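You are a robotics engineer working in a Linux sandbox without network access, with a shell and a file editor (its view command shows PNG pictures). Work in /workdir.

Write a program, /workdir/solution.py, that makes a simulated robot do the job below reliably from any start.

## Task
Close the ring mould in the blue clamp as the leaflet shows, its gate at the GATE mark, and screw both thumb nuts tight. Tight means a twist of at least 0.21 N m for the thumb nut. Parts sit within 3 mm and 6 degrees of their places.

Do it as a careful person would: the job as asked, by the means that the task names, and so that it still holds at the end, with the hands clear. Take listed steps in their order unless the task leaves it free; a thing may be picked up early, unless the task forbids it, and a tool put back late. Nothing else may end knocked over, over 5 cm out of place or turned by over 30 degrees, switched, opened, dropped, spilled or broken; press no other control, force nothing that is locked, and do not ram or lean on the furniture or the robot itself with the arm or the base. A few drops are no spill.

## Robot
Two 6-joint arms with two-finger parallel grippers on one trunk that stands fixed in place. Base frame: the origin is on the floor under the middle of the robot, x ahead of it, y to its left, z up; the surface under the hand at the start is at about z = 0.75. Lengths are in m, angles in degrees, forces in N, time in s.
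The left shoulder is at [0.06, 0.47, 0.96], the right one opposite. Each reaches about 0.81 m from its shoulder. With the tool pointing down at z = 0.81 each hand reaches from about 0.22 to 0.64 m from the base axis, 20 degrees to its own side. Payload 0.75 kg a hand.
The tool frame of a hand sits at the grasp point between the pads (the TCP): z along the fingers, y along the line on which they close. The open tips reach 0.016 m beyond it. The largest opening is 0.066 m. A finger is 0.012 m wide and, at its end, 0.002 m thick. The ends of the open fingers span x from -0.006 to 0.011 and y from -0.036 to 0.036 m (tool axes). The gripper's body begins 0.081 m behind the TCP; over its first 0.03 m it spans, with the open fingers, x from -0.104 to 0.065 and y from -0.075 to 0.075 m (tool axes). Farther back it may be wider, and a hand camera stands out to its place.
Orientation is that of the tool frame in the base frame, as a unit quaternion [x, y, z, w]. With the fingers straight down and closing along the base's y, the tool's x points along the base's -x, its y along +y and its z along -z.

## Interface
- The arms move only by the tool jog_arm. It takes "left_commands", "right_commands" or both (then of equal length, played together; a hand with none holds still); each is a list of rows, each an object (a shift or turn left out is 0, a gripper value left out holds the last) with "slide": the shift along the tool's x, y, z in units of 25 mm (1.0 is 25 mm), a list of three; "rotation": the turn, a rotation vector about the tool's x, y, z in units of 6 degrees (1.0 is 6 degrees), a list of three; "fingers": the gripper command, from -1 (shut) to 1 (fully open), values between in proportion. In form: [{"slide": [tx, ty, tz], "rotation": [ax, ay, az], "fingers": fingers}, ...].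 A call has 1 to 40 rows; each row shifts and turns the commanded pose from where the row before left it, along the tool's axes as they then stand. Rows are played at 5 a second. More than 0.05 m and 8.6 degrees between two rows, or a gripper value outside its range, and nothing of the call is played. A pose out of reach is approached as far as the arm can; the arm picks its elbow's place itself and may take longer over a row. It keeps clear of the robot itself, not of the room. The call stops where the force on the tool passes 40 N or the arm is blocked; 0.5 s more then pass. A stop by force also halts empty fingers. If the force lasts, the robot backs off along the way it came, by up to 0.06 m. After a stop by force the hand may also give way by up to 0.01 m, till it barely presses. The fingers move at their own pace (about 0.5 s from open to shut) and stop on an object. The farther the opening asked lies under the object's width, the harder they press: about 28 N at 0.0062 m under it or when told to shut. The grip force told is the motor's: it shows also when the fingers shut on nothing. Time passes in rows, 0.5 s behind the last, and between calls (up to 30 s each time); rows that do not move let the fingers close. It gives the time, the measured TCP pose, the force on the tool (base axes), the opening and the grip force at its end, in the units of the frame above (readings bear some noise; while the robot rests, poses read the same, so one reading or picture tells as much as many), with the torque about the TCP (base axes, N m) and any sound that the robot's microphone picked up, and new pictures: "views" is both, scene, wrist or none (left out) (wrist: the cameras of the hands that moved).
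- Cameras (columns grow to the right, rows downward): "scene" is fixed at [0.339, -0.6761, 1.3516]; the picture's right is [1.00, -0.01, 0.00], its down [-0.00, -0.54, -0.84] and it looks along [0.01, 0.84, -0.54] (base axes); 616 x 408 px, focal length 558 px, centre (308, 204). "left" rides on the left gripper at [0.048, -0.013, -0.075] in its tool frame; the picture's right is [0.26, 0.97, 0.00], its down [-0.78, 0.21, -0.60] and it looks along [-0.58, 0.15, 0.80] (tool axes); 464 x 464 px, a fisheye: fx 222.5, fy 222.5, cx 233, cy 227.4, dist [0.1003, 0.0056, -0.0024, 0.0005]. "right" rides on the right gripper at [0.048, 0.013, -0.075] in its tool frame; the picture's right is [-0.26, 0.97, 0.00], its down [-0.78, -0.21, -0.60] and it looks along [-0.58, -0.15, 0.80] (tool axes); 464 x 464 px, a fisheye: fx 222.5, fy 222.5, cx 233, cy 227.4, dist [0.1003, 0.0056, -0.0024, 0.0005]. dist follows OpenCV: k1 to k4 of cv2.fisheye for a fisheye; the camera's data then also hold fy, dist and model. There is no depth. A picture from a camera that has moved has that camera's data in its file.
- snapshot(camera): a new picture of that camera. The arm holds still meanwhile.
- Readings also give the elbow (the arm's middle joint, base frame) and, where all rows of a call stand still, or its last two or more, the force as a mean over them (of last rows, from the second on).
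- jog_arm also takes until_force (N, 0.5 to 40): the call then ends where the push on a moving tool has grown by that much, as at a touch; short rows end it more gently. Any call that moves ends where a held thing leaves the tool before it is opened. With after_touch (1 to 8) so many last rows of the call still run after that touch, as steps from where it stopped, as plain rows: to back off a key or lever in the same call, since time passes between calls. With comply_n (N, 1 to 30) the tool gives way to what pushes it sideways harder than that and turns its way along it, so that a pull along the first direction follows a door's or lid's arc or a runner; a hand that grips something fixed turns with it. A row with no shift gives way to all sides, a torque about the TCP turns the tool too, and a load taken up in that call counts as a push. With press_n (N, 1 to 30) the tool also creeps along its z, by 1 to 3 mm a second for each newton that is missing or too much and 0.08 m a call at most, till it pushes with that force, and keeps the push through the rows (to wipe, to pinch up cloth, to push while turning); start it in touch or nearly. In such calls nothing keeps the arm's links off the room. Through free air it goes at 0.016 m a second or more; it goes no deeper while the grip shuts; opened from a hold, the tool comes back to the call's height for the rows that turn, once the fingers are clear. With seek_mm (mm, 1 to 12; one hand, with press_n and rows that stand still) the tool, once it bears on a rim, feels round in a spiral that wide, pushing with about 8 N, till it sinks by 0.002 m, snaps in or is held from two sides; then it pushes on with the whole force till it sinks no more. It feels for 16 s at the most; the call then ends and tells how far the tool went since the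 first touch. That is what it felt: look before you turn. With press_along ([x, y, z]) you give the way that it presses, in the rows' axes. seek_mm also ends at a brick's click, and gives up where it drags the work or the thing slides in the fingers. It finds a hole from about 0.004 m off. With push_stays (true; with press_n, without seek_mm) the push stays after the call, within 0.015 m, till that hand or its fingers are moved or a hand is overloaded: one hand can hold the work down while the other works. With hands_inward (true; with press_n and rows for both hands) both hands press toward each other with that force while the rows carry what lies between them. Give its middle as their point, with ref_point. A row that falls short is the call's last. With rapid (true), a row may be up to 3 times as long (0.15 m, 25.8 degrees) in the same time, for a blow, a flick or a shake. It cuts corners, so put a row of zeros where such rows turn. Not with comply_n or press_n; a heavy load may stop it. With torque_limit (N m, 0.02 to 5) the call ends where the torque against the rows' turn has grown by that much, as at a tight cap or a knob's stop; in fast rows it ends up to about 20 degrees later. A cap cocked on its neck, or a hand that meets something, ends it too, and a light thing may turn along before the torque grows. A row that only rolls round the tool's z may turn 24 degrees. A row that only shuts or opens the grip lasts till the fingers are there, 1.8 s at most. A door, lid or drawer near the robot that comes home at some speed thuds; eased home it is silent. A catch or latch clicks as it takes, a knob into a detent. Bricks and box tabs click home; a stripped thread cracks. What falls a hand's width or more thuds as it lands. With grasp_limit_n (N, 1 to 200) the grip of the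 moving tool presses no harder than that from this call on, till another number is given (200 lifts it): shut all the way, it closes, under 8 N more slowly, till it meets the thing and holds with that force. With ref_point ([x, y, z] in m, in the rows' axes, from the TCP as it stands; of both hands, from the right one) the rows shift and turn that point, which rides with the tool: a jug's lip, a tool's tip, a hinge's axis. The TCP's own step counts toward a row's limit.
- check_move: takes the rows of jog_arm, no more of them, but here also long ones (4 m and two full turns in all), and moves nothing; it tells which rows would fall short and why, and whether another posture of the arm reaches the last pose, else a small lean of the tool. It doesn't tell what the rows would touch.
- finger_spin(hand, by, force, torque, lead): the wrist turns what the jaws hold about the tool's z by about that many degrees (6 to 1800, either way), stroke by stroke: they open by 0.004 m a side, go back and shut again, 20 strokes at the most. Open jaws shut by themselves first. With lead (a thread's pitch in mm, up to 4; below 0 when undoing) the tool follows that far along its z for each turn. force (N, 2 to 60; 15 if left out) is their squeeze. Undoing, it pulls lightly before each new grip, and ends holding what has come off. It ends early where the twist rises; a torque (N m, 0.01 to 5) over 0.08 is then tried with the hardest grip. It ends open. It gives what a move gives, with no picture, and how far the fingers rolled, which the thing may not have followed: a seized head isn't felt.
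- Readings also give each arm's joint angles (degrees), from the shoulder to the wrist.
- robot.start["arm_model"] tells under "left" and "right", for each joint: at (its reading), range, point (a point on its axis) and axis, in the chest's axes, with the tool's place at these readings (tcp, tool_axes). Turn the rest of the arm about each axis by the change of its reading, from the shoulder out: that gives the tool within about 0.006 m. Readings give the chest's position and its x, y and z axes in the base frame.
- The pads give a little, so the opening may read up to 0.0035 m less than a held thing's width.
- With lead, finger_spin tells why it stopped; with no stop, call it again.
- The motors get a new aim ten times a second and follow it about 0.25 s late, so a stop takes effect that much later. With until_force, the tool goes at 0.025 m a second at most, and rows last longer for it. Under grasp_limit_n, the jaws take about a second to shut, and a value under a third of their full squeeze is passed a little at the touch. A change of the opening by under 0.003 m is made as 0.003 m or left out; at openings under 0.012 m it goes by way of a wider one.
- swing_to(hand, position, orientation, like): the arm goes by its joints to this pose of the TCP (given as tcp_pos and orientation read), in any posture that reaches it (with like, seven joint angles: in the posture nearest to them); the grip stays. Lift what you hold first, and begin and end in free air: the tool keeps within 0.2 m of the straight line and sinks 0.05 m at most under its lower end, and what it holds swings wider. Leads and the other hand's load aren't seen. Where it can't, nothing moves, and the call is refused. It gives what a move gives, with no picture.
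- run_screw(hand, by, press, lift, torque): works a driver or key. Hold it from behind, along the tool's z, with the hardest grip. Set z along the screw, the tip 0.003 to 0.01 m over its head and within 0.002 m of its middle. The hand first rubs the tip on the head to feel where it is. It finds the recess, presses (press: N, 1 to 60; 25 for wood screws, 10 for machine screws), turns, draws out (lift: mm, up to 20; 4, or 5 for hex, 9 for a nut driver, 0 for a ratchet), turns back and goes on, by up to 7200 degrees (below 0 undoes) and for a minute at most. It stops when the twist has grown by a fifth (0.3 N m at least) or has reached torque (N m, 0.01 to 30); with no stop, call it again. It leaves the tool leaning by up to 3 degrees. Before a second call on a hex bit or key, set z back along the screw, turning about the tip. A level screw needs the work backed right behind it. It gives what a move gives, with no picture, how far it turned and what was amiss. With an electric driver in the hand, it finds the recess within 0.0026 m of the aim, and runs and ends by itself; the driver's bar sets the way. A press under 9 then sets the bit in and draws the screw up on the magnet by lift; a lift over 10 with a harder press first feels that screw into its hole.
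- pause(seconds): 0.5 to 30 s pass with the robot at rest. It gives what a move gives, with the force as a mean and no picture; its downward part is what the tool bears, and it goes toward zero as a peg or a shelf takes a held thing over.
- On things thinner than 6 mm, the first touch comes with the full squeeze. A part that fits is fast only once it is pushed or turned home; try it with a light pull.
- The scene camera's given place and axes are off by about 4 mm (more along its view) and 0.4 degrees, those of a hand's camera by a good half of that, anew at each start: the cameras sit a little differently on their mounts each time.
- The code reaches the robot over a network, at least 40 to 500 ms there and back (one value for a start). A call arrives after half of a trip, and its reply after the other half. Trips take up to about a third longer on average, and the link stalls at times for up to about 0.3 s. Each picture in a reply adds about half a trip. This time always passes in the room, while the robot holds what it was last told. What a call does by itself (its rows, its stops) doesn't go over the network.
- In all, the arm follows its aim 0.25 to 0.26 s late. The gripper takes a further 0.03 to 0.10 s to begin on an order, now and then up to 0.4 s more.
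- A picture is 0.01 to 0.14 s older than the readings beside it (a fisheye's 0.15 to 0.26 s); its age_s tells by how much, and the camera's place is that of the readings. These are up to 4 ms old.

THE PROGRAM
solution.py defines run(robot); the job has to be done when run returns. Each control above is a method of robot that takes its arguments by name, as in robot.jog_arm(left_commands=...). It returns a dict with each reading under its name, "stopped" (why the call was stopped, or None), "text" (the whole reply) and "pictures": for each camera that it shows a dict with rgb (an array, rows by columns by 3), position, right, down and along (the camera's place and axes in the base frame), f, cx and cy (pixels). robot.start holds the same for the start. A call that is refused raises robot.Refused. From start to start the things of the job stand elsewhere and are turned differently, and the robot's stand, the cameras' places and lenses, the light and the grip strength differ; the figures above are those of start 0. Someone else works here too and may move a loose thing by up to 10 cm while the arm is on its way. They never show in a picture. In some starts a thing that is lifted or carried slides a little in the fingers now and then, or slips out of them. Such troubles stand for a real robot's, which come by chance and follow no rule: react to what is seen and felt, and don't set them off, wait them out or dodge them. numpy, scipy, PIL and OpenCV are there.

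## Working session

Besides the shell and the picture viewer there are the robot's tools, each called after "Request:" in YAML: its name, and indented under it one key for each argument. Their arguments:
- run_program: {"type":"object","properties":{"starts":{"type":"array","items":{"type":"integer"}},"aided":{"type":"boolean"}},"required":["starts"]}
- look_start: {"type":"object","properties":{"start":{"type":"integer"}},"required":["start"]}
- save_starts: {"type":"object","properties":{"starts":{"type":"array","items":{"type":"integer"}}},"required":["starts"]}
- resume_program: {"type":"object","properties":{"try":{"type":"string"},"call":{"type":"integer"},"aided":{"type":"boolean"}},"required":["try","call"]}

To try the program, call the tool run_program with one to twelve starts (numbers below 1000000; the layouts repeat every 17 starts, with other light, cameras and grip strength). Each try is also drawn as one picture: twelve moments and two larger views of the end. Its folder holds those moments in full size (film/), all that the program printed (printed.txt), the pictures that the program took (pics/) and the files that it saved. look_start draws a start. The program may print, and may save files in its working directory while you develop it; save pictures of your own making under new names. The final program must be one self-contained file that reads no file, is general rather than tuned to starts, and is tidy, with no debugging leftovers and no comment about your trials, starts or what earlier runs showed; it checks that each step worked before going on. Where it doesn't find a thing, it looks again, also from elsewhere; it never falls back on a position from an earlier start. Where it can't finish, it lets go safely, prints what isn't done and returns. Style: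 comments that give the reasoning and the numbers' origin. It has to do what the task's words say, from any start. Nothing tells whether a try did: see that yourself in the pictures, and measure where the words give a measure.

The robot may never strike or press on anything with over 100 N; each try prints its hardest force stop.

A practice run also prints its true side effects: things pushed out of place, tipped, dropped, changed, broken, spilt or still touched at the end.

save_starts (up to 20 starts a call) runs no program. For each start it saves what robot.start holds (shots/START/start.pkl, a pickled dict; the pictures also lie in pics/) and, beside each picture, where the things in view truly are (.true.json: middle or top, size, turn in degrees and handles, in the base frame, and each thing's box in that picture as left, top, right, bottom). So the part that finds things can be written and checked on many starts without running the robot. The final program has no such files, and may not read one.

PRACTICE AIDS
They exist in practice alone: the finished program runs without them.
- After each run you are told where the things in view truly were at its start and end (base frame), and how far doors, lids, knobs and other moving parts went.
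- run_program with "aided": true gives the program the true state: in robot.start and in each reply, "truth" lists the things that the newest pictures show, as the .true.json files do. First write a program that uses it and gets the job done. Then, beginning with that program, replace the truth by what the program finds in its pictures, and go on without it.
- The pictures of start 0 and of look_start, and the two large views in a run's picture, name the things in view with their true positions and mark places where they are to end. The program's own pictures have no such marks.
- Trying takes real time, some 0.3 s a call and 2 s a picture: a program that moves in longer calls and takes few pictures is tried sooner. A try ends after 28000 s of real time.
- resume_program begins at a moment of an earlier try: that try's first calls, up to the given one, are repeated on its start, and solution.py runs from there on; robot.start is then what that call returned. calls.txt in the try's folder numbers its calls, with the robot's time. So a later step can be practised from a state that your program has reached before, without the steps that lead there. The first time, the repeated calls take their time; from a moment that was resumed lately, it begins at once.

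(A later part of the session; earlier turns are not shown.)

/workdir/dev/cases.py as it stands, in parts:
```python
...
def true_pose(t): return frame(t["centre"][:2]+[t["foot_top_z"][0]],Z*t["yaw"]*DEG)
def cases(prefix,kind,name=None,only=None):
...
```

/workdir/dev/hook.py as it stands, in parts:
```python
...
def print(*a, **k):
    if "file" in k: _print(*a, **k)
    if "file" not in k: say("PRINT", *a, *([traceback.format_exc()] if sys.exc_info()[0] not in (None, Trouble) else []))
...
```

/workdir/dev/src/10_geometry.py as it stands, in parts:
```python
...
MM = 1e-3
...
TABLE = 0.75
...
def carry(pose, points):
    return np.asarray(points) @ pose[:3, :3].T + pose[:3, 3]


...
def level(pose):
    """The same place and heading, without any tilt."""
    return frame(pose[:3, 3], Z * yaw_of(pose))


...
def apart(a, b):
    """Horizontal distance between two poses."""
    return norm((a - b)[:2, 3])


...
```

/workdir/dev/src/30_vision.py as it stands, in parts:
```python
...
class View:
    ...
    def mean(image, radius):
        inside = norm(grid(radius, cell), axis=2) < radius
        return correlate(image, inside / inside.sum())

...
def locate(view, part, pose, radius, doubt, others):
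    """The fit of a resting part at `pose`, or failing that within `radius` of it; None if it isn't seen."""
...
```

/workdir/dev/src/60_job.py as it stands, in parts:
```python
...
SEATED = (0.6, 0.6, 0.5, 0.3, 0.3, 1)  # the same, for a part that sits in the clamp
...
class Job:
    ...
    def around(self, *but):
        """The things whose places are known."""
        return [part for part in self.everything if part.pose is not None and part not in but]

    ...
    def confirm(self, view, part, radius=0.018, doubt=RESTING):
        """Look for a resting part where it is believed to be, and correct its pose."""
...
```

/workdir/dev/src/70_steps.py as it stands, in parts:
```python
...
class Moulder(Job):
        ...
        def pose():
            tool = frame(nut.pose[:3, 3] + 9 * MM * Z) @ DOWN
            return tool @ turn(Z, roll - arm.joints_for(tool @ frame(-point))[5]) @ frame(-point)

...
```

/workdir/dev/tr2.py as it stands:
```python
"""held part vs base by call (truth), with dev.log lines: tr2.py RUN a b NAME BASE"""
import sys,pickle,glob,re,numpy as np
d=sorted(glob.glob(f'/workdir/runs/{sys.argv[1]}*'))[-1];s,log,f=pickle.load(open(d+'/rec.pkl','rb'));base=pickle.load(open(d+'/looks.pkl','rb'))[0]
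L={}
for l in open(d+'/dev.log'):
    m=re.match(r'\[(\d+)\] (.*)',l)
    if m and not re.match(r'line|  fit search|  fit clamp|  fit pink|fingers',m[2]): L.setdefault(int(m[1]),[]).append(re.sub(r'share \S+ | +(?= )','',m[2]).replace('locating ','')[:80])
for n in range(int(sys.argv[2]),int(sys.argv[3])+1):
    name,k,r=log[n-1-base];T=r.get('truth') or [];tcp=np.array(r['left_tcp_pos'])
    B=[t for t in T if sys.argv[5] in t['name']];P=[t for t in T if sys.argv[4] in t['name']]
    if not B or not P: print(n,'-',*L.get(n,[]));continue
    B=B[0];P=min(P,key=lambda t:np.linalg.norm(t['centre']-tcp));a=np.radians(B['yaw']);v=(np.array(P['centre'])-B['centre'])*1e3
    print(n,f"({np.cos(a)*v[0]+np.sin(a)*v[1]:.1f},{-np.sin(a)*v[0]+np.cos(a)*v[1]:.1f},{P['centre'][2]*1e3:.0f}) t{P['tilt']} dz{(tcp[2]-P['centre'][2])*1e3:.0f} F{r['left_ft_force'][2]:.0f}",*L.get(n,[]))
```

```bash
cd /workdir/dev; for a in "043_start39 175 262" "043_start42 150 240" "043_start35 178 228"; do python3 tr2.py $a "locating pin" "pink mould half" | grep -E "sink" | cut -d' ' -f2,3,4 | tr '\n' ' '; echo; done;  python3 tr2.py 043_start38 440 520 spacer "mould clamp" | grep -E "sink|fit" | cut -c1-110
```

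```text
(16.8,-24.9,789) t2 dz22 (16.8,-24.9,789) t6 dz22 (16.0,-25.4,789) t7 dz22 (18.8,-25.9,790) t9 dz21 (17.4,-25.7,789) t8 dz21 (17.6,-24.3,790) t9 dz21 (16.6,-26.3,789) t11 dz21 (19.0,-24.5,790) t10 dz21 (16.0,-25.4,789) t10 dz21 (19.4,-26.7,790) t7 dz21 (14.0,-24.4,781) t1 dz20 
(-13.5,-21.6,789) t1 dz22 (-12.5,-21.4,789) t1 dz22 (-14.0,-23.8,789) t1 dz22 (-13.9,-19.6,789) t1 dz22 (-11.3,-22.1,789) t1 dz22 (-13.3,-22.6,790) t1 dz21 (-11.3,-22.1,789) t1 dz22 (-14.7,-20.8,789) t2 dz22 (-14.0,-23.8,789) t2 dz22 (-11.0,-19.0,790) t1 dz21 (-14.2,-24.5,781) t2 dz21 
(14.1,-27.5,789) t3 dz19 (14.1,-27.5,789) t4 dz19 (13.3,-26.9,789) t4 dz19 (14.2,-28.9,789) t4 dz19 (12.7,-27.7,789) t5 dz19 (13.9,-26.1,781) t1 dz19 
442 (56.6,1.4,840) t2 dz16 F1  fit spacer match 0.95 score 0.76 [-0.18 -0.07 0.17 -0.06 -0.02 -0.01]
446 (55.2,2.8,831) t3 dz16 F12 sink left 23.60
448 (55.2,2.8,834) t3 dz15 F-3  fit spacer match 0.95 score 0.74 [ 0.09 0.01 -0.05 -0.06 -0.03 0.01]
453 (55.2,2.8,831) t2 dz16 F11 sink left 23.34
455 (54.4,2.1,834) t2 dz16 F-2  fit spacer match 0.95 score 0.74 [-0.09 -0.02 0.05 0. 0.14 0. ]
468 (54.4,0.7,815) t2 dz16 F9 sink left 7.45
471 (54.4,0.7,815) t2 dz16 F12 sink left 7.35
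474 (54.4,0.7,815) t2 dz16 F8 sink left 7.35
477 (54.4,0.7,815) t2 dz16 F9 sink left 7.35
480 (54.4,0.7,815) t2 dz16 F10 sink left 7.45
482 (54.4,0.7,837) t2 dz16 F-3  fit spacer match 0.90 score 0.73 [ 0.07 0.02 -0.04 -0.01 0.03 0.01]
488 (55.9,3.5,831) t3 dz16 F10 sink left 23.47
490 (56.6,2.8,836) t3 dz16 F-3  fit spacer match 0.88 score 0.73 [ 0.14 0.04 -0.09 -0.02 -0.06 0.01]
494 (56.6,1.4,831) t3 dz16 F14 sink left 23.27
496 (57.3,2.1,836) t3 dz16 F-3  fit spacer match 0.88 score 0.74 [-0.02 -0.01 0.03 -0.03 0.18 0.01]
502 (55.2,4.2,831) t3 dz16 F11 sink left 23.33
504 (55.9,4.9,835) t2 dz16 F-2  fit spacer match 0.85 score 0.73 [ 0.03 0.01 -0.04 -0.2 -0.03 0. ]
520 (55.2,-0.0,806) t2 dz15 F8 sink left -2.15
```

```bash
cd /workdir/dev; cat > d5.py <<'E'
from cases import *
import copy
def rel_flat(part):
    b=part.base;r=level(inv(b.pose)@part.pose);r[2,3]=part.floor-b.floor;return b.pose@r
R=[]
for d in sorted(glob.glob('/workdir/runs/04[3]*')+glob.glob('/workdir/runs/037*')):
    nm=d.split('/')[-1];takes=[]
    for c in cases(nm,'confirm','locating'):
        if c.args and c.args[0]==0.006 and c.arm.side=='left':
            job,part=c.job,c.part;delta=np.zeros(3);bz=np.nan
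            if part.base is job.parts.board:
                p0=part.pose.copy();job.confirm(c.view,part,.006);a=part.pose.copy();part.pose=p0
                if job.confirm(c.view,part.base):
                    bz=(carry(part.base.pose,inv(part.base.pose)[:3]@a[:,3]*[1,1,0])[2]-TABLE)/MM
                    f=locate(c.view,part,rel_flat(part),.006,(3,3,.1,.1,.1,1),job.around())
                    if f: delta=(f.pose-a)[:3,3]@level(c.arm.tool)[:3,:3]/MM
            takes.append((c.n,delta,bz,np.degrees(np.arccos(-c.arm.tool[2,2]))))
    seen=set()
    for c in cases(nm,'feel_grip','locating'):
        job=c.job;t=[k for k in takes if k[0]<c.n]
        if not t or t[-1][0] in seen or c.arm.side!='left' or apart(c.part.pose,job.parts.clamp.pose)>.07: continue
        t=t[-1];seen.add(t[0]);tp=min(c.truth,key=lambda t:norm(t['centre']-c.arm.tool[:3,3]));tk=[t for t in c.all if t['name']=='pink mould half'][0]
        job.confirm(c.view,job.parts.clamp);pink=job.parts.pink;k0=pink.pose.copy();k1=locate(c.view,pink,rel_flat(pink),0,SEATED,job.around());job.confirm(c.view,pink,0,SEATED)
        def err(k): return (carry(c.part.pose,[0,0,.01])-carry(k@inv(true_pose(tk)),tp['centre']))@level(c.arm.tool)[:3,:3]/MM
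        e=err(pink.pose);e1=err(k1.pose) if k1 else e;e0=err(k0)
        R.append([t[3],t[2],*e,*e1,*e0,*t[1]]);print(c.run,c.n,f'lean {t[3]:.0f} boardz {t[2]:.1f} err',e.round(1),'relpink',e1.round(1),'nopink',e0.round(1),'delta',t[1].round(1))
R=np.array(R);np.save('/tmp/d5.npy',R)
for k,lab in (2,'now'),(5,'relpink'),(8,'nopink'): print(lab,R[:,k:k+3].mean(0),R[:,k:k+3].std(0),'+delta',(R[:,k:k+3]+R[:,11:]).mean(0),(R[:,k:k+3]+R[:,11:]).std(0))
E
python3 d5.py
```

```text
24 117 lean 10 boardz 0.6 err [ 0.6  0.4 -0.7] relpink [ 0.6  0.3 -0.7] nopink [ 0.   0.4 -0.1] delta [0.3 0.1 0.5]
24 149 lean 10 boardz 0.4 err [ 0.8 -0.3 -0.8] relpink [ 0.8 -0.4 -0.8] nopink [ 0.9 -0.5 -0.7] delta [0.2 0.1 0.3]
25 184 lean 30 boardz -0.1 err [ 1.3 -0.5  0.4] relpink [ 1.2 -0.4  0.4] nopink [0.9 0.2 1.1] delta [-0.3 -0.8 -0.3]
25 245 lean 20 boardz -0.1 err [ 0.7 -0.1  0.8] relpink [ 0.7 -0.1  0.8] nopink [ 0.4 -0.2  0.4] delta [-0.1  0.  -0.2]
26 181 lean 1 boardz nan err [ 0.7 -0.1 -1. ] relpink [ 0.6 -0.2 -1. ] nopink [ 0.1 -0.4 -0.1] delta [0. 0. 0.]
27 125 lean 30 boardz 1.5 err [ 0.7 -0.3 -1.9] relpink [ 0.7 -0.3 -1.8] nopink [-0.3  0.2 -1.3] delta [ 1.6 -0.4  1.3]
27 186 lean 0 boardz nan err [ 0.5 -0.2 -0.8] relpink [ 0.5 -0.2 -0.8] nopink [ 1.3 -0.9 -1. ] delta [0. 0. 0.]
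29 152 lean 20 boardz 0.1 err [ 0.   0.4 -0.3] relpink [ 0.1  0.4 -0.3] nopink [0.8 1.2 0.7] delta [-0.  0. -0.]
29 191 lean 30 boardz 0.6 err [ 1.   0.2 -1.3] relpink [ 1.1  0.2 -1.3] nopink [ 0.5 -0.1 -1.4] delta [0.5 0.1 0.4]
30 128 lean 0 boardz -0.9 err [1.4 0.6 1.1] relpink [1.4 0.5 1. ] nopink [0.8 0.6 1.7] delta [-0.4 -0.1 -1. ]
31 136 lean 0 boardz 0.5 err [ 1.7  0.1 -1. ] relpink [ 1.8  0.  -1.1] nopink [ 2.3 -0.4  0.1] delta [0.2 0.  0.3]
31 167 lean 1 boardz 0.4 err [ 0.3 -0.2 -1.3] relpink [ 0.3 -0.2 -1.3] nopink [ 0.2  0.  -1. ] delta [0.2 0.  0.4]
32 118 lean 10 boardz 1.8 err [ 0.6 -0.4 -1.7] relpink [ 0.6 -0.3 -1.8] nopink [-0.2  0.  -1.2] delta [0.4 0.  1.8]
32 159 lean 10 boardz 1.0 err [ 0.2 -0.3 -1.3] relpink [ 0.2 -0.3 -1.3] nopink [ 0.  -0.4 -1.3] delta [0.3 0.3 0.8]
33 131 lean 20 boardz -0.1 err [ 2.1 -0.1  0.1] relpink [ 2.1 -0.   0.1] nopink [2.1 0.5 0.7] delta [-0.2 -0.  -0.3]
33 164 lean 10 boardz -0.7 err [ 1.9  0.7 -0.2] relpink [ 1.9  0.6 -0.2] nopink [ 2.2  0.7 -0.2] delta [-0.4 -0.1 -0.8]
34 109 lean 10 boardz 0.4 err [1.3 0.3 0.1] relpink [1.3 0.3 0.1] nopink [1.3 0.9 0.6] delta [0.2 0.  0.3]
34 152 lean 10 boardz 0.5 err [1.2 0.2 0. ] relpink [ 1.2  0.2 -0.1] nopink [ 1.7 -0.4 -0.3] delta [0.3 0.1 0.4]
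35 133 lean 20 boardz 0.7 err [ 0.3 -0.1 -1.5] relpink [ 0.3 -0.1 -1.5] nopink [-0.2 -0.6 -1. ] delta [0.5 0.1 0.6]
35 174 lean 20 boardz 1.2 err [ 0.8 -0.3 -1.9] relpink [ 0.8 -0.3 -1.9] nopink [ 1.  -0.2 -2. ] delta [0.9 0.2 1.2]
36 106 lean 1 boardz -0.4 err [ 2.   0.2 -1.5] relpink [ 2.   0.2 -1.5] nopink [ 1.9  0.9 -0.8] delta [-0.2 -0.1 -0.5]
36 140 lean 10 boardz 0.8 err [ 0.8 -0.2 -1.1] relpink [ 0.7 -0.2 -1.2] nopink [ 1.2 -0.5 -1.1] delta [0.4 0.1 0.7]
37 133 lean 1 boardz 1.9 err [-0.  -0.2 -2.3] relpink [-0.1 -0.2 -2.4] nopink [-0.2  0.3 -2.2] delta [0.7 0.3 1.9]
37 176 lean 10 boardz 2.8 err [-0.9  1.  -3.3] relpink [-0.9  1.  -3.3] nopink [-0.4  1.  -3.2] delta [1.6 0.4 2.7]
38 145 lean 10 boardz 1.3 err [ 0.6 -0.2 -1.7] relpink [ 0.6 -0.3 -1.8] nopink [ 0.8 -0.7 -1.2] delta [0.7 0.2 1.3]
38 193 lean 10 boardz 1.7 err [-0.3 -0.7 -2. ] relpink [-0.3 -0.8 -1.9] nopink [-0.4 -1.2 -1.9] delta [0.4 0.1 1.6]
39 132 lean 20 boardz -0.0 err [ 1.5  0.9 -0.7] relpink [ 1.4  0.8 -0.8] nopink [ 2.   0.9 -0.4] delta [ 0.2  0.1 -0.1]
39 166 lean 30 boardz -0.2 err [2.1 0.8 0. ] relpink [ 2.1  0.8 -0. ] nopink [2.  0.8 0. ] delta [-0.2 -0.  -0.2]
40 113 lean 0 boardz 2.4 err [-0.1  0.1 -2.3] relpink [-0.2  0.1 -2.3] nopink [-0.5 -0.1 -1.6] delta [0.8 0.3 2.3]
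40 145 lean 0 boardz 1.2 err [ 1.1  0.4 -2.5] relpink [ 1.   0.5 -2.5] nopink [ 1.   0.4 -2.6] delta [0.4 0.2 1.1]
41 124 lean 10 boardz 0.5 err [ 0.5  0.  -0.3] relpink [ 0.5 -0.  -0.3] nopink [-0.1 -0.2  0.2] delta [0.2 0.  0.4]
41 159 lean 9 boardz 0.1 err [ 1.4  0.  -0.3] relpink [ 1.4  0.  -0.3] nopink [ 1.5  0.2 -0.2] delta [ 0.  -0.1  0. ]
42 144 lean 30 boardz -0.2 err [2.5 0.7 0.2] relpink [2.4 0.7 0.2] nopink [2.2 0.8 0.7] delta [-0.5 -0.1 -0.4]
42 266 lean 20 boardz -0.5 err [ 1.  -0.1  1. ] relpink [ 1.  -0.1  1. ] nopink [1.  0.2 0.8] delta [-0.5 -0.1 -0.6]
43 168 lean 30 boardz 0.2 err [ 0.5 -0.1 -0.2] relpink [ 0.5 -0.2 -0.2] nopink [ 0.2 -0.6  0.4] delta [-0.  0. -0.]
43 235 lean 1 boardz nan err [ 0.9 -0.5 -0.7] relpink [ 0.8 -0.6 -0.7] nopink [ 0.6 -0.4 -0.7] delta [0. 0. 0.]
44 107 lean 30 boardz 1.4 err [-0.7 -0.1 -1.4] relpink [-0.7 -0.  -1.4] nopink [-0.6  0.1 -0.7] delta [1.3 0.2 1.3]
44 179 lean 1 boardz nan err [ 0.   0.3 -1.4] relpink [-0.   0.3 -1.5] nopink [ 0.2 -0.3 -1.8] delta [0. 0. 0.]
now [ 0.82  0.06 -0.89] [0.75 0.41 0.99] +delta [ 1.05  0.09 -0.43] [0.58 0.48 0.53]
relpink [ 0.8   0.05 -0.91] [0.76 0.4  0.99] +delta [ 1.03  0.08 -0.45] [0.58 0.47 0.53]
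nopink [ 0.75  0.05 -0.59] [0.86 0.57 1.07] +delta [ 0.99  0.09 -0.13] [0.69 0.59 0.67]
```

```bash
cd /workdir; ls dev dev/src; wc -l dev/src/*; cat dev/src/10_geometry.py dev/src/20_parts.py
```

```text
dev:
70_steps.draft
a1.py
an1.py
an10.py
an11.py
an2.py
an3.py
an4.py
an5.py
an6.py
an7.py
an8.py
an9.py
b1.py
b10.py
b11.py
b2.py
b3.py
b4.py
b5.py
b6.py
b7.py
b8.py
b9.py
base0.py
build.sh
c1.py
c2.py
c3.py
c4.py
c5.py
c6.py
cal.py
calfing.py
calpose.py
cases.py
core0.py
d1.py
d2.py
d3.py
d4.py
d5.py
ed.py
evalplan.py
evalpull.py
evalshow.py
evalspot.py
exp.py
exp_ik.py
exp_nut.py
exp_nut2.py
exp_shake.py
exp_survey.py
exp_trunk.py
fing.pkl
follow.pkl
gripset.py
hook.py
inhand.py
kin0.py
lg.sh
mkcases.py
mont.py
old_arm.py
pinset.py
plan_view.py
poses.pkl
re.sh
rp.py
src
sum.py
tr.py
tr2.py
truearm.py

dev/src:
10_geometry.py
20_parts.py
30_vision.py
40_arm.py
50_plan.py
60_job.py
70_steps.py
  176 dev/src/10_geometry.py
  100 dev/src/20_parts.py
  273 dev/src/30_vision.py
  188 dev/src/40_arm.py
  170 dev/src/50_plan.py
  429 dev/src/60_job.py
  231 dev/src/70_steps.py
 1567 total
"""Close the ring mould in its clamp and tighten both thumb nuts."""
import heapq
import itertools
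from types import SimpleNamespace

import cv2
import numpy as np
from numpy.linalg import inv, norm
from scipy.optimize import least_squares
from scipy.spatial import ConvexHull, cKDTree
from scipy.spatial.transform import Rotation

MM = 1e-3
DEG = np.pi / 180
TABLE = 0.75
X, Y, Z = np.eye(3)


class Trouble(Exception):
    """A step did not work; the text says what was seen or felt."""


# ---------------------------------------------------------------- poses

def frame(position=(0, 0, 0), rotation=(0, 0, 0)):
    """A 4 x 4 pose from a position and a rotation vector or matrix."""
    pose = np.eye(4)
    rotation = np.asarray(rotation, float)
    pose[:3, :3] = rotation if rotation.ndim == 2 else cv2.Rodrigues(rotation)[0]
    pose[:3, 3] = position
    return pose


def turn(axis, angle):
    return frame(rotation=axis * angle)


def carry(pose, points):
    return np.asarray(points) @ pose[:3, :3].T + pose[:3, 3]


def rotvec(pose):
    return Rotation.from_matrix(pose[:3, :3]).as_rotvec()


def raised(pose, height):
    return frame(Z * height) @ pose


def yaw_of(pose):
    return np.arctan2(pose[1, 0], pose[0, 0])


def level(pose):
    """The same place and heading, without any tilt."""
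    return frame(pose[:3, 3], Z * yaw_of(pose))


def tilt_of(pose):
    return np.arccos(min(pose[2, 2], 1.0))


def apart(a, b):
    """Horizontal distance between two poses."""
    return norm((a - b)[:2, 3])


def ring(count):
    angle = (np.arange(count) + 0.5) * 2 * np.pi / count
    return np.c_[np.cos(angle), np.sin(angle), 0 * angle]


def between(a, b, step):
    count = max(2, int(norm(b - a) / step))
    return a + (np.arange(count)[:, None] + 0.5) / count * (b - a)


# ---------------------------------------------------------------- shapes
# Sizes are given in mm. edges() yields what an eye sees of a shape, as
# (points, direction along the edge, direction into the shape, is silhouette).

class Box:
    def __init__(self, length, width, z0, z1):
        self.low = np.array([-length / 2, -width / 2, z0]) * MM
        self.high = np.array([length / 2, width / 2, z1]) * MM
        self.top = z1 * MM

    def edges(self, eye, step):
        ends = self.low, self.high
        for a, i, j in itertools.product(range(3), (0, 1), (0, 1)):
            b, c = (a + 1) % 3, (a + 2) % 3
            faces = [(eye[k] - ends[e][k]) * (2 * e - 1) > 0 for k, e in ((b, i), (c, j))]
            if any(faces):
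                line = np.array(ends)
                line[:, b], line[:, c] = ends[i][b], ends[j][c]
                inward = np.zeros(3)
                inward[b], inward[c] = 1 - 2 * i, 1 - 2 * j
                yield between(*line, step), np.eye(3)[a], inward, not all(faces)

    def hides(self, eye, points, wider, taller):
        """Which points lie behind the shape, once it has grown by so much at its sides and at its ends."""
        ray, growth = points - eye, np.array([wider, wider, taller])
        ray[abs(ray) < 1e-9] = 1e-9
        t = np.stack([(self.low - growth - eye) / ray, (self.high + growth - eye) / ray])
        enter, leave = t.min(0).max(1), t.max(0).min(1)
        return (enter < leave) & (enter < 1) & (leave > 0)

    def outside(self, points):
        """Distance from the footprint, below 0 within it."""
        over = abs(points[..., :2]) - self.high[:2]
        return norm(np.maximum(over, 0), axis=-1) + np.minimum(over.max(-1), 0)

    def surface(self):
        axes = [np.linspace(a, b, 2 + int((b - a) / (5 * MM))) for a, b in zip(self.low, self.high)]
        return np.array(list(itertools.product(axes[0], axes[1], axes[2][[0, -1]])))


class Rod:
    def __init__(self, diameter, z0, z1, x=0, y=0, chamfer=0):
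        self.radius, self.chamfer, self.top = diameter / 2 * MM, chamfer * MM, z1 * MM
        self.ends = np.array([z0 + chamfer, z1 - chamfer]) * MM  # of the straight flank
        self.centre = np.array([x, y, 0]) * MM

    def edges(self, eye, step):
        out = ring(max(12, int(2 * np.pi * self.radius / step)))
        eye = eye - self.centre
        near = out @ eye > self.radius
        for z, side in zip(self.ends, (-1, 1)):
            face = (eye[2] - z) * side > self.chamfer
            # On the near side of a chamfer only the edge of the end face stands out; on the far side both blur into one.
            cut = self.chamfer * face
            for arc, cut, silhouette in ((out[near], cut, not face or cut > 0), (out[~near & face], cut / 2, True)):
                yield self.centre + (self.radius - cut) * arc + (z + side * cut) * Z, np.cross(Z, arc), -arc - side * Z, silhouette
        if norm(eye[:2]) > 1.05 * self.radius:
            for side in (-1, 1):
                angle = np.arctan2(eye[1], eye[0]) + side * np.arccos(self.radius / norm(eye[:2]))
                flank = np.array([np.cos(angle), np.sin(angle), 0])
                yield self.centre + self.radius * flank + between(*np.outer(self.ends, Z), step), Z, -flank, True

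    def hides(self, eye, points, wider, taller):
        ray, eye = points - eye, eye - self.centre
        ray[abs(ray) < 1e-9] = 1e-9
        a, b = (ray[:, :2] ** 2).sum(1), ray[:, :2] @ eye[:2]
        root = np.sqrt(np.maximum(b * b - a * (eye[:2] @ eye[:2] - (self.radius + wider) ** 2), 0))
        t = (self.ends + [-taller, taller] - eye[2])[:, None] / ray[:, 2]
        enter, leave = np.maximum((-b - root) / a, t.min(0)), np.minimum((root - b) / a, t.max(0))
        return (enter < leave) & (enter < 1) & (leave > 0)

    def outside(self, points):
        return norm((points - self.centre)[..., :2], axis=-1) - self.radius

    def surface(self):
        heights = np.linspace(*self.ends, 2 + int(np.ptp(self.ends) / (8 * MM)))
        return np.vstack([self.centre + self.radius * ring(12) + z * Z for z in heights])


class Rim:
    """A level circle: the mouth of a hole in an upper face, or the end of a pin."""

    def __init__(self, diameter, z, x=0, y=0, hole=True):
        self.radius, self.centre, self.hole = diameter / 2 * MM, np.array([x, y, z]) * MM, hole

    def edges(self, eye, step):
        if eye[2] > self.centre[2]:
            out = ring(max(12, int(2 * np.pi * self.radius / step)))
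            yield self.centre + self.radius * out, np.cross(Z, out), out if self.hole else -out, not self.hole


class Line:
    """A straight stretch of silhouette, with a point on its solid side."""

    def __init__(self, a, b, inside):
        self.a, self.b, self.inside = a, b, inside

    def edges(self, eye, step):
        yield between(self.a, self.b, step), self.b - self.a, self.inside - self.a, True


# ---------------------------------------------------------------- the things
# All sizes were measured on the parts, in pictures rectified with a calibrated camera.
# A part's origin is the middle of its underside; the gate end of the clamp and halves is -y.

class Part:
    def __init__(self, name, solids, lines=(), hue=None, turns=1, mark=(), pinch=0):
        self.name, self.solids, self.lines, self.hue = name, list(solids), list(lines), hue
        self.turns = turns  # how many headings look alike
        self.mark = np.array(mark, float) * MM  # spots (x, y) that stand out on its face and tell the gate end
        self.pinch = pinch * MM  # the height of the fingertips over the underside, when it is held
        self.mirrors = hue == "steel" and turns == ROUND  # the pins
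        self.pose = None  # in the base frame, while it is known
        self.floor = TABLE  # the height of its underside, while it rests
        self.base = None  # the part that it rests on, and goes along with
        self.turned = 0  # how far a nut has been screwed on
        if solids:
            self.round = isinstance(solids[0], Rod)
            self.clouds = [solid.surface() for solid in solids]
            self.height = solids[0].top
            self.footprint = np.unique(self.clouds[0] * [1, 1, 0], axis=0)
            self.radius = norm(self.clouds[0][:, :2], axis=1).max()
            self.width = 2 * (self.radius if self.round else solids[0].high[:2].min())
            self.opening = FULL_OPENING if turns == 2 else self.width + 12 * MM  # of the fingers that come to take it

    def rests_on(self, other):
        return self.base is not None and (self.base is other or self.base.rests_on(other))

    def hides(self, pose, eye, points, wider, taller):
        """Which points lie behind the part if it is at `pose`; all are given in the base frame."""
        eye, points = carry(inv(pose), eye), carry(inv(pose), points)
        return np.any([solid.hides(eye, points, wider, taller) for solid in self.solids], axis=0)


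ROUND = 24
STUDS = (-55, 55)
PIN_HOLES = (-14, -25), (14, -25)
CORE_HOLE = 0, 12
PIN_END = Rim(7, 19.7, hole=False)  # as far as its chamfer shines
REST_HEIGHT = 12 * MM  # of the two bars that the plate lies on at first


def make_parts():
    def twice(*args, **more):
        return [Part(*args, **more), Part(*args, **more)]

    pegs = [Rod(6, 14, 21, i * x, j * y) for x, y in ((27.5, 29.5), (19, 40)) for i in (-1, 1) for j in (-1, 1)]
    return SimpleNamespace(
        clamp=Part("clamp", [Box(140, 110, 2, 14)] + [Rod(8, 14, 76, x) for x in STUDS] + pegs, hue="blue",
                   mark=list(itertools.product(range(-11, 12), (-50, -48.5, -47)))),
        pink=Part("pink half", [Box(48.4, 73.4, 0, 16)],
                  [Rim(8.5, 16, *hole) for hole in PIN_HOLES] + [Rim(24.3, 16, *CORE_HOLE)], "pink",
                  mark=PIN_HOLES, pinch=8),
        yellow=Part("yellow half", [Box(48.4, 73.4, 0, 16)], hue="yellow", mark=[(0, -24), (-1, -22), (1, -22)], pinch=6),
        plate=Part("pressure plate", [Box(140, 48, 0, 8)], [Rim(9.3, 8, x) for x in STUDS], "steel", 2,
                   mark=[(x, 0) for x in STUDS], pinch=2.5),
        board=Part("fittings board", [Box(120, 130, 0, 12)], hue="wood", turns=2),
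        core=Part("brass core", [Rod(18, 0, 20, chamfer=1.3)], hue="brass", turns=ROUND, pinch=13),
        pins=twice("locating pin", [Rod(8, 0, 20, chamfer=1)], hue="steel", turns=ROUND, pinch=13),
        spacers=twice("spacer", [Rod(19.8, 1, 10)], [Rim(9.4, 10)], "black", ROUND, pinch=3.5),
        nuts=twice("thumb nut", [Rod(30, 6, 16, chamfer=0.3), Rod(16, 0, 6)], [Rim(8.6, 16)], "brass", ROUND, pinch=8))


# One finger, in tool axes (mm), y counted outward from its pad; triangulated from the hand cameras.
TIP_FRONT, TIP_BACK = np.array([8.04, 0.22, 16.38]) * MM, np.array([-1.38, 0.06, 16.07]) * MM
HEEL, KNUCKLE = np.array([-24.46, 6.49, -48.22]) * MM, np.array([19.63, 24.35, -37.82]) * MM
TIP_THICKNESS = 2.43 * MM * Y
TIPS = np.array([3.3, 0, 16.2]) * MM  # midway between the ends of the two pads
FINGER = [np.array([TIP_FRONT, TIP_BACK, TIP_FRONT + TIP_THICKNESS, TIP_BACK + TIP_THICKNESS,
                    HEEL, KNUCKLE, HEEL + 19 * MM * Y, KNUCKLE - 19 * MM * Y]),
          np.array([(17.3 + 9.4 * c, y, -48.5 + 9.4 * s) for c, s, _ in ring(12) for y in (6.5, 28.3)]) * MM,
          np.array(list(itertools.product((-24, 20), (6.5, 30), (-50, -81)))) * MM]
FINGER_PLANES = [ConvexHull(hull).equations for hull in FINGER]
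BODY = np.array(list(itertools.product((-104, 65), (-75, 75), (-81, -140)))) * MM  # from the task's figures
FULL_OPENING = 66 * MM
PAD_GIVE = 1.5 * MM  # how much less than a hard thing's width the opening reads


def on_finger(points, side, opening):
    return (points + opening / 2 * Y) * [1, side, 1]


def behind_fingers(eye, points, opening):
    """Which points (in the tool) a finger hides from the eye."""
    hidden = np.zeros(len(points), bool)
    for side, planes in itertools.product((-1, 1), FINGER_PLANES):
        start, end = ((p * [1, side, 1] - opening / 2 * Y) @ planes[:, :3].T + planes[:, 3] for p in (eye, points))
        t = start / (start - end + 1e-12)
        hidden |= np.where(end < start, t, 0).max(1) < np.where(end > start, t, 1).min(1).clip(max=1)
    return hidden


def finger_edges(opening):
    """The stretches of both fingers' outline that stand out against the table."""
    stretches = ((TIP_FRONT, TIP_BACK, 0.2, 0.8), (TIP_BACK, HEEL, 0.05, 0.9),
                 (TIP_FRONT + TIP_THICKNESS, KNUCKLE, 0.05, 0.7))
    inside = np.array([4, 8, -20]) * MM
    return Part("fingers", [], [Line(*on_finger(np.array([a + s * (b - a), a + t * (b - a), inside]), side, opening))
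                                for side in (-1, 1) for a, b, s, t in stretches], "black")
```

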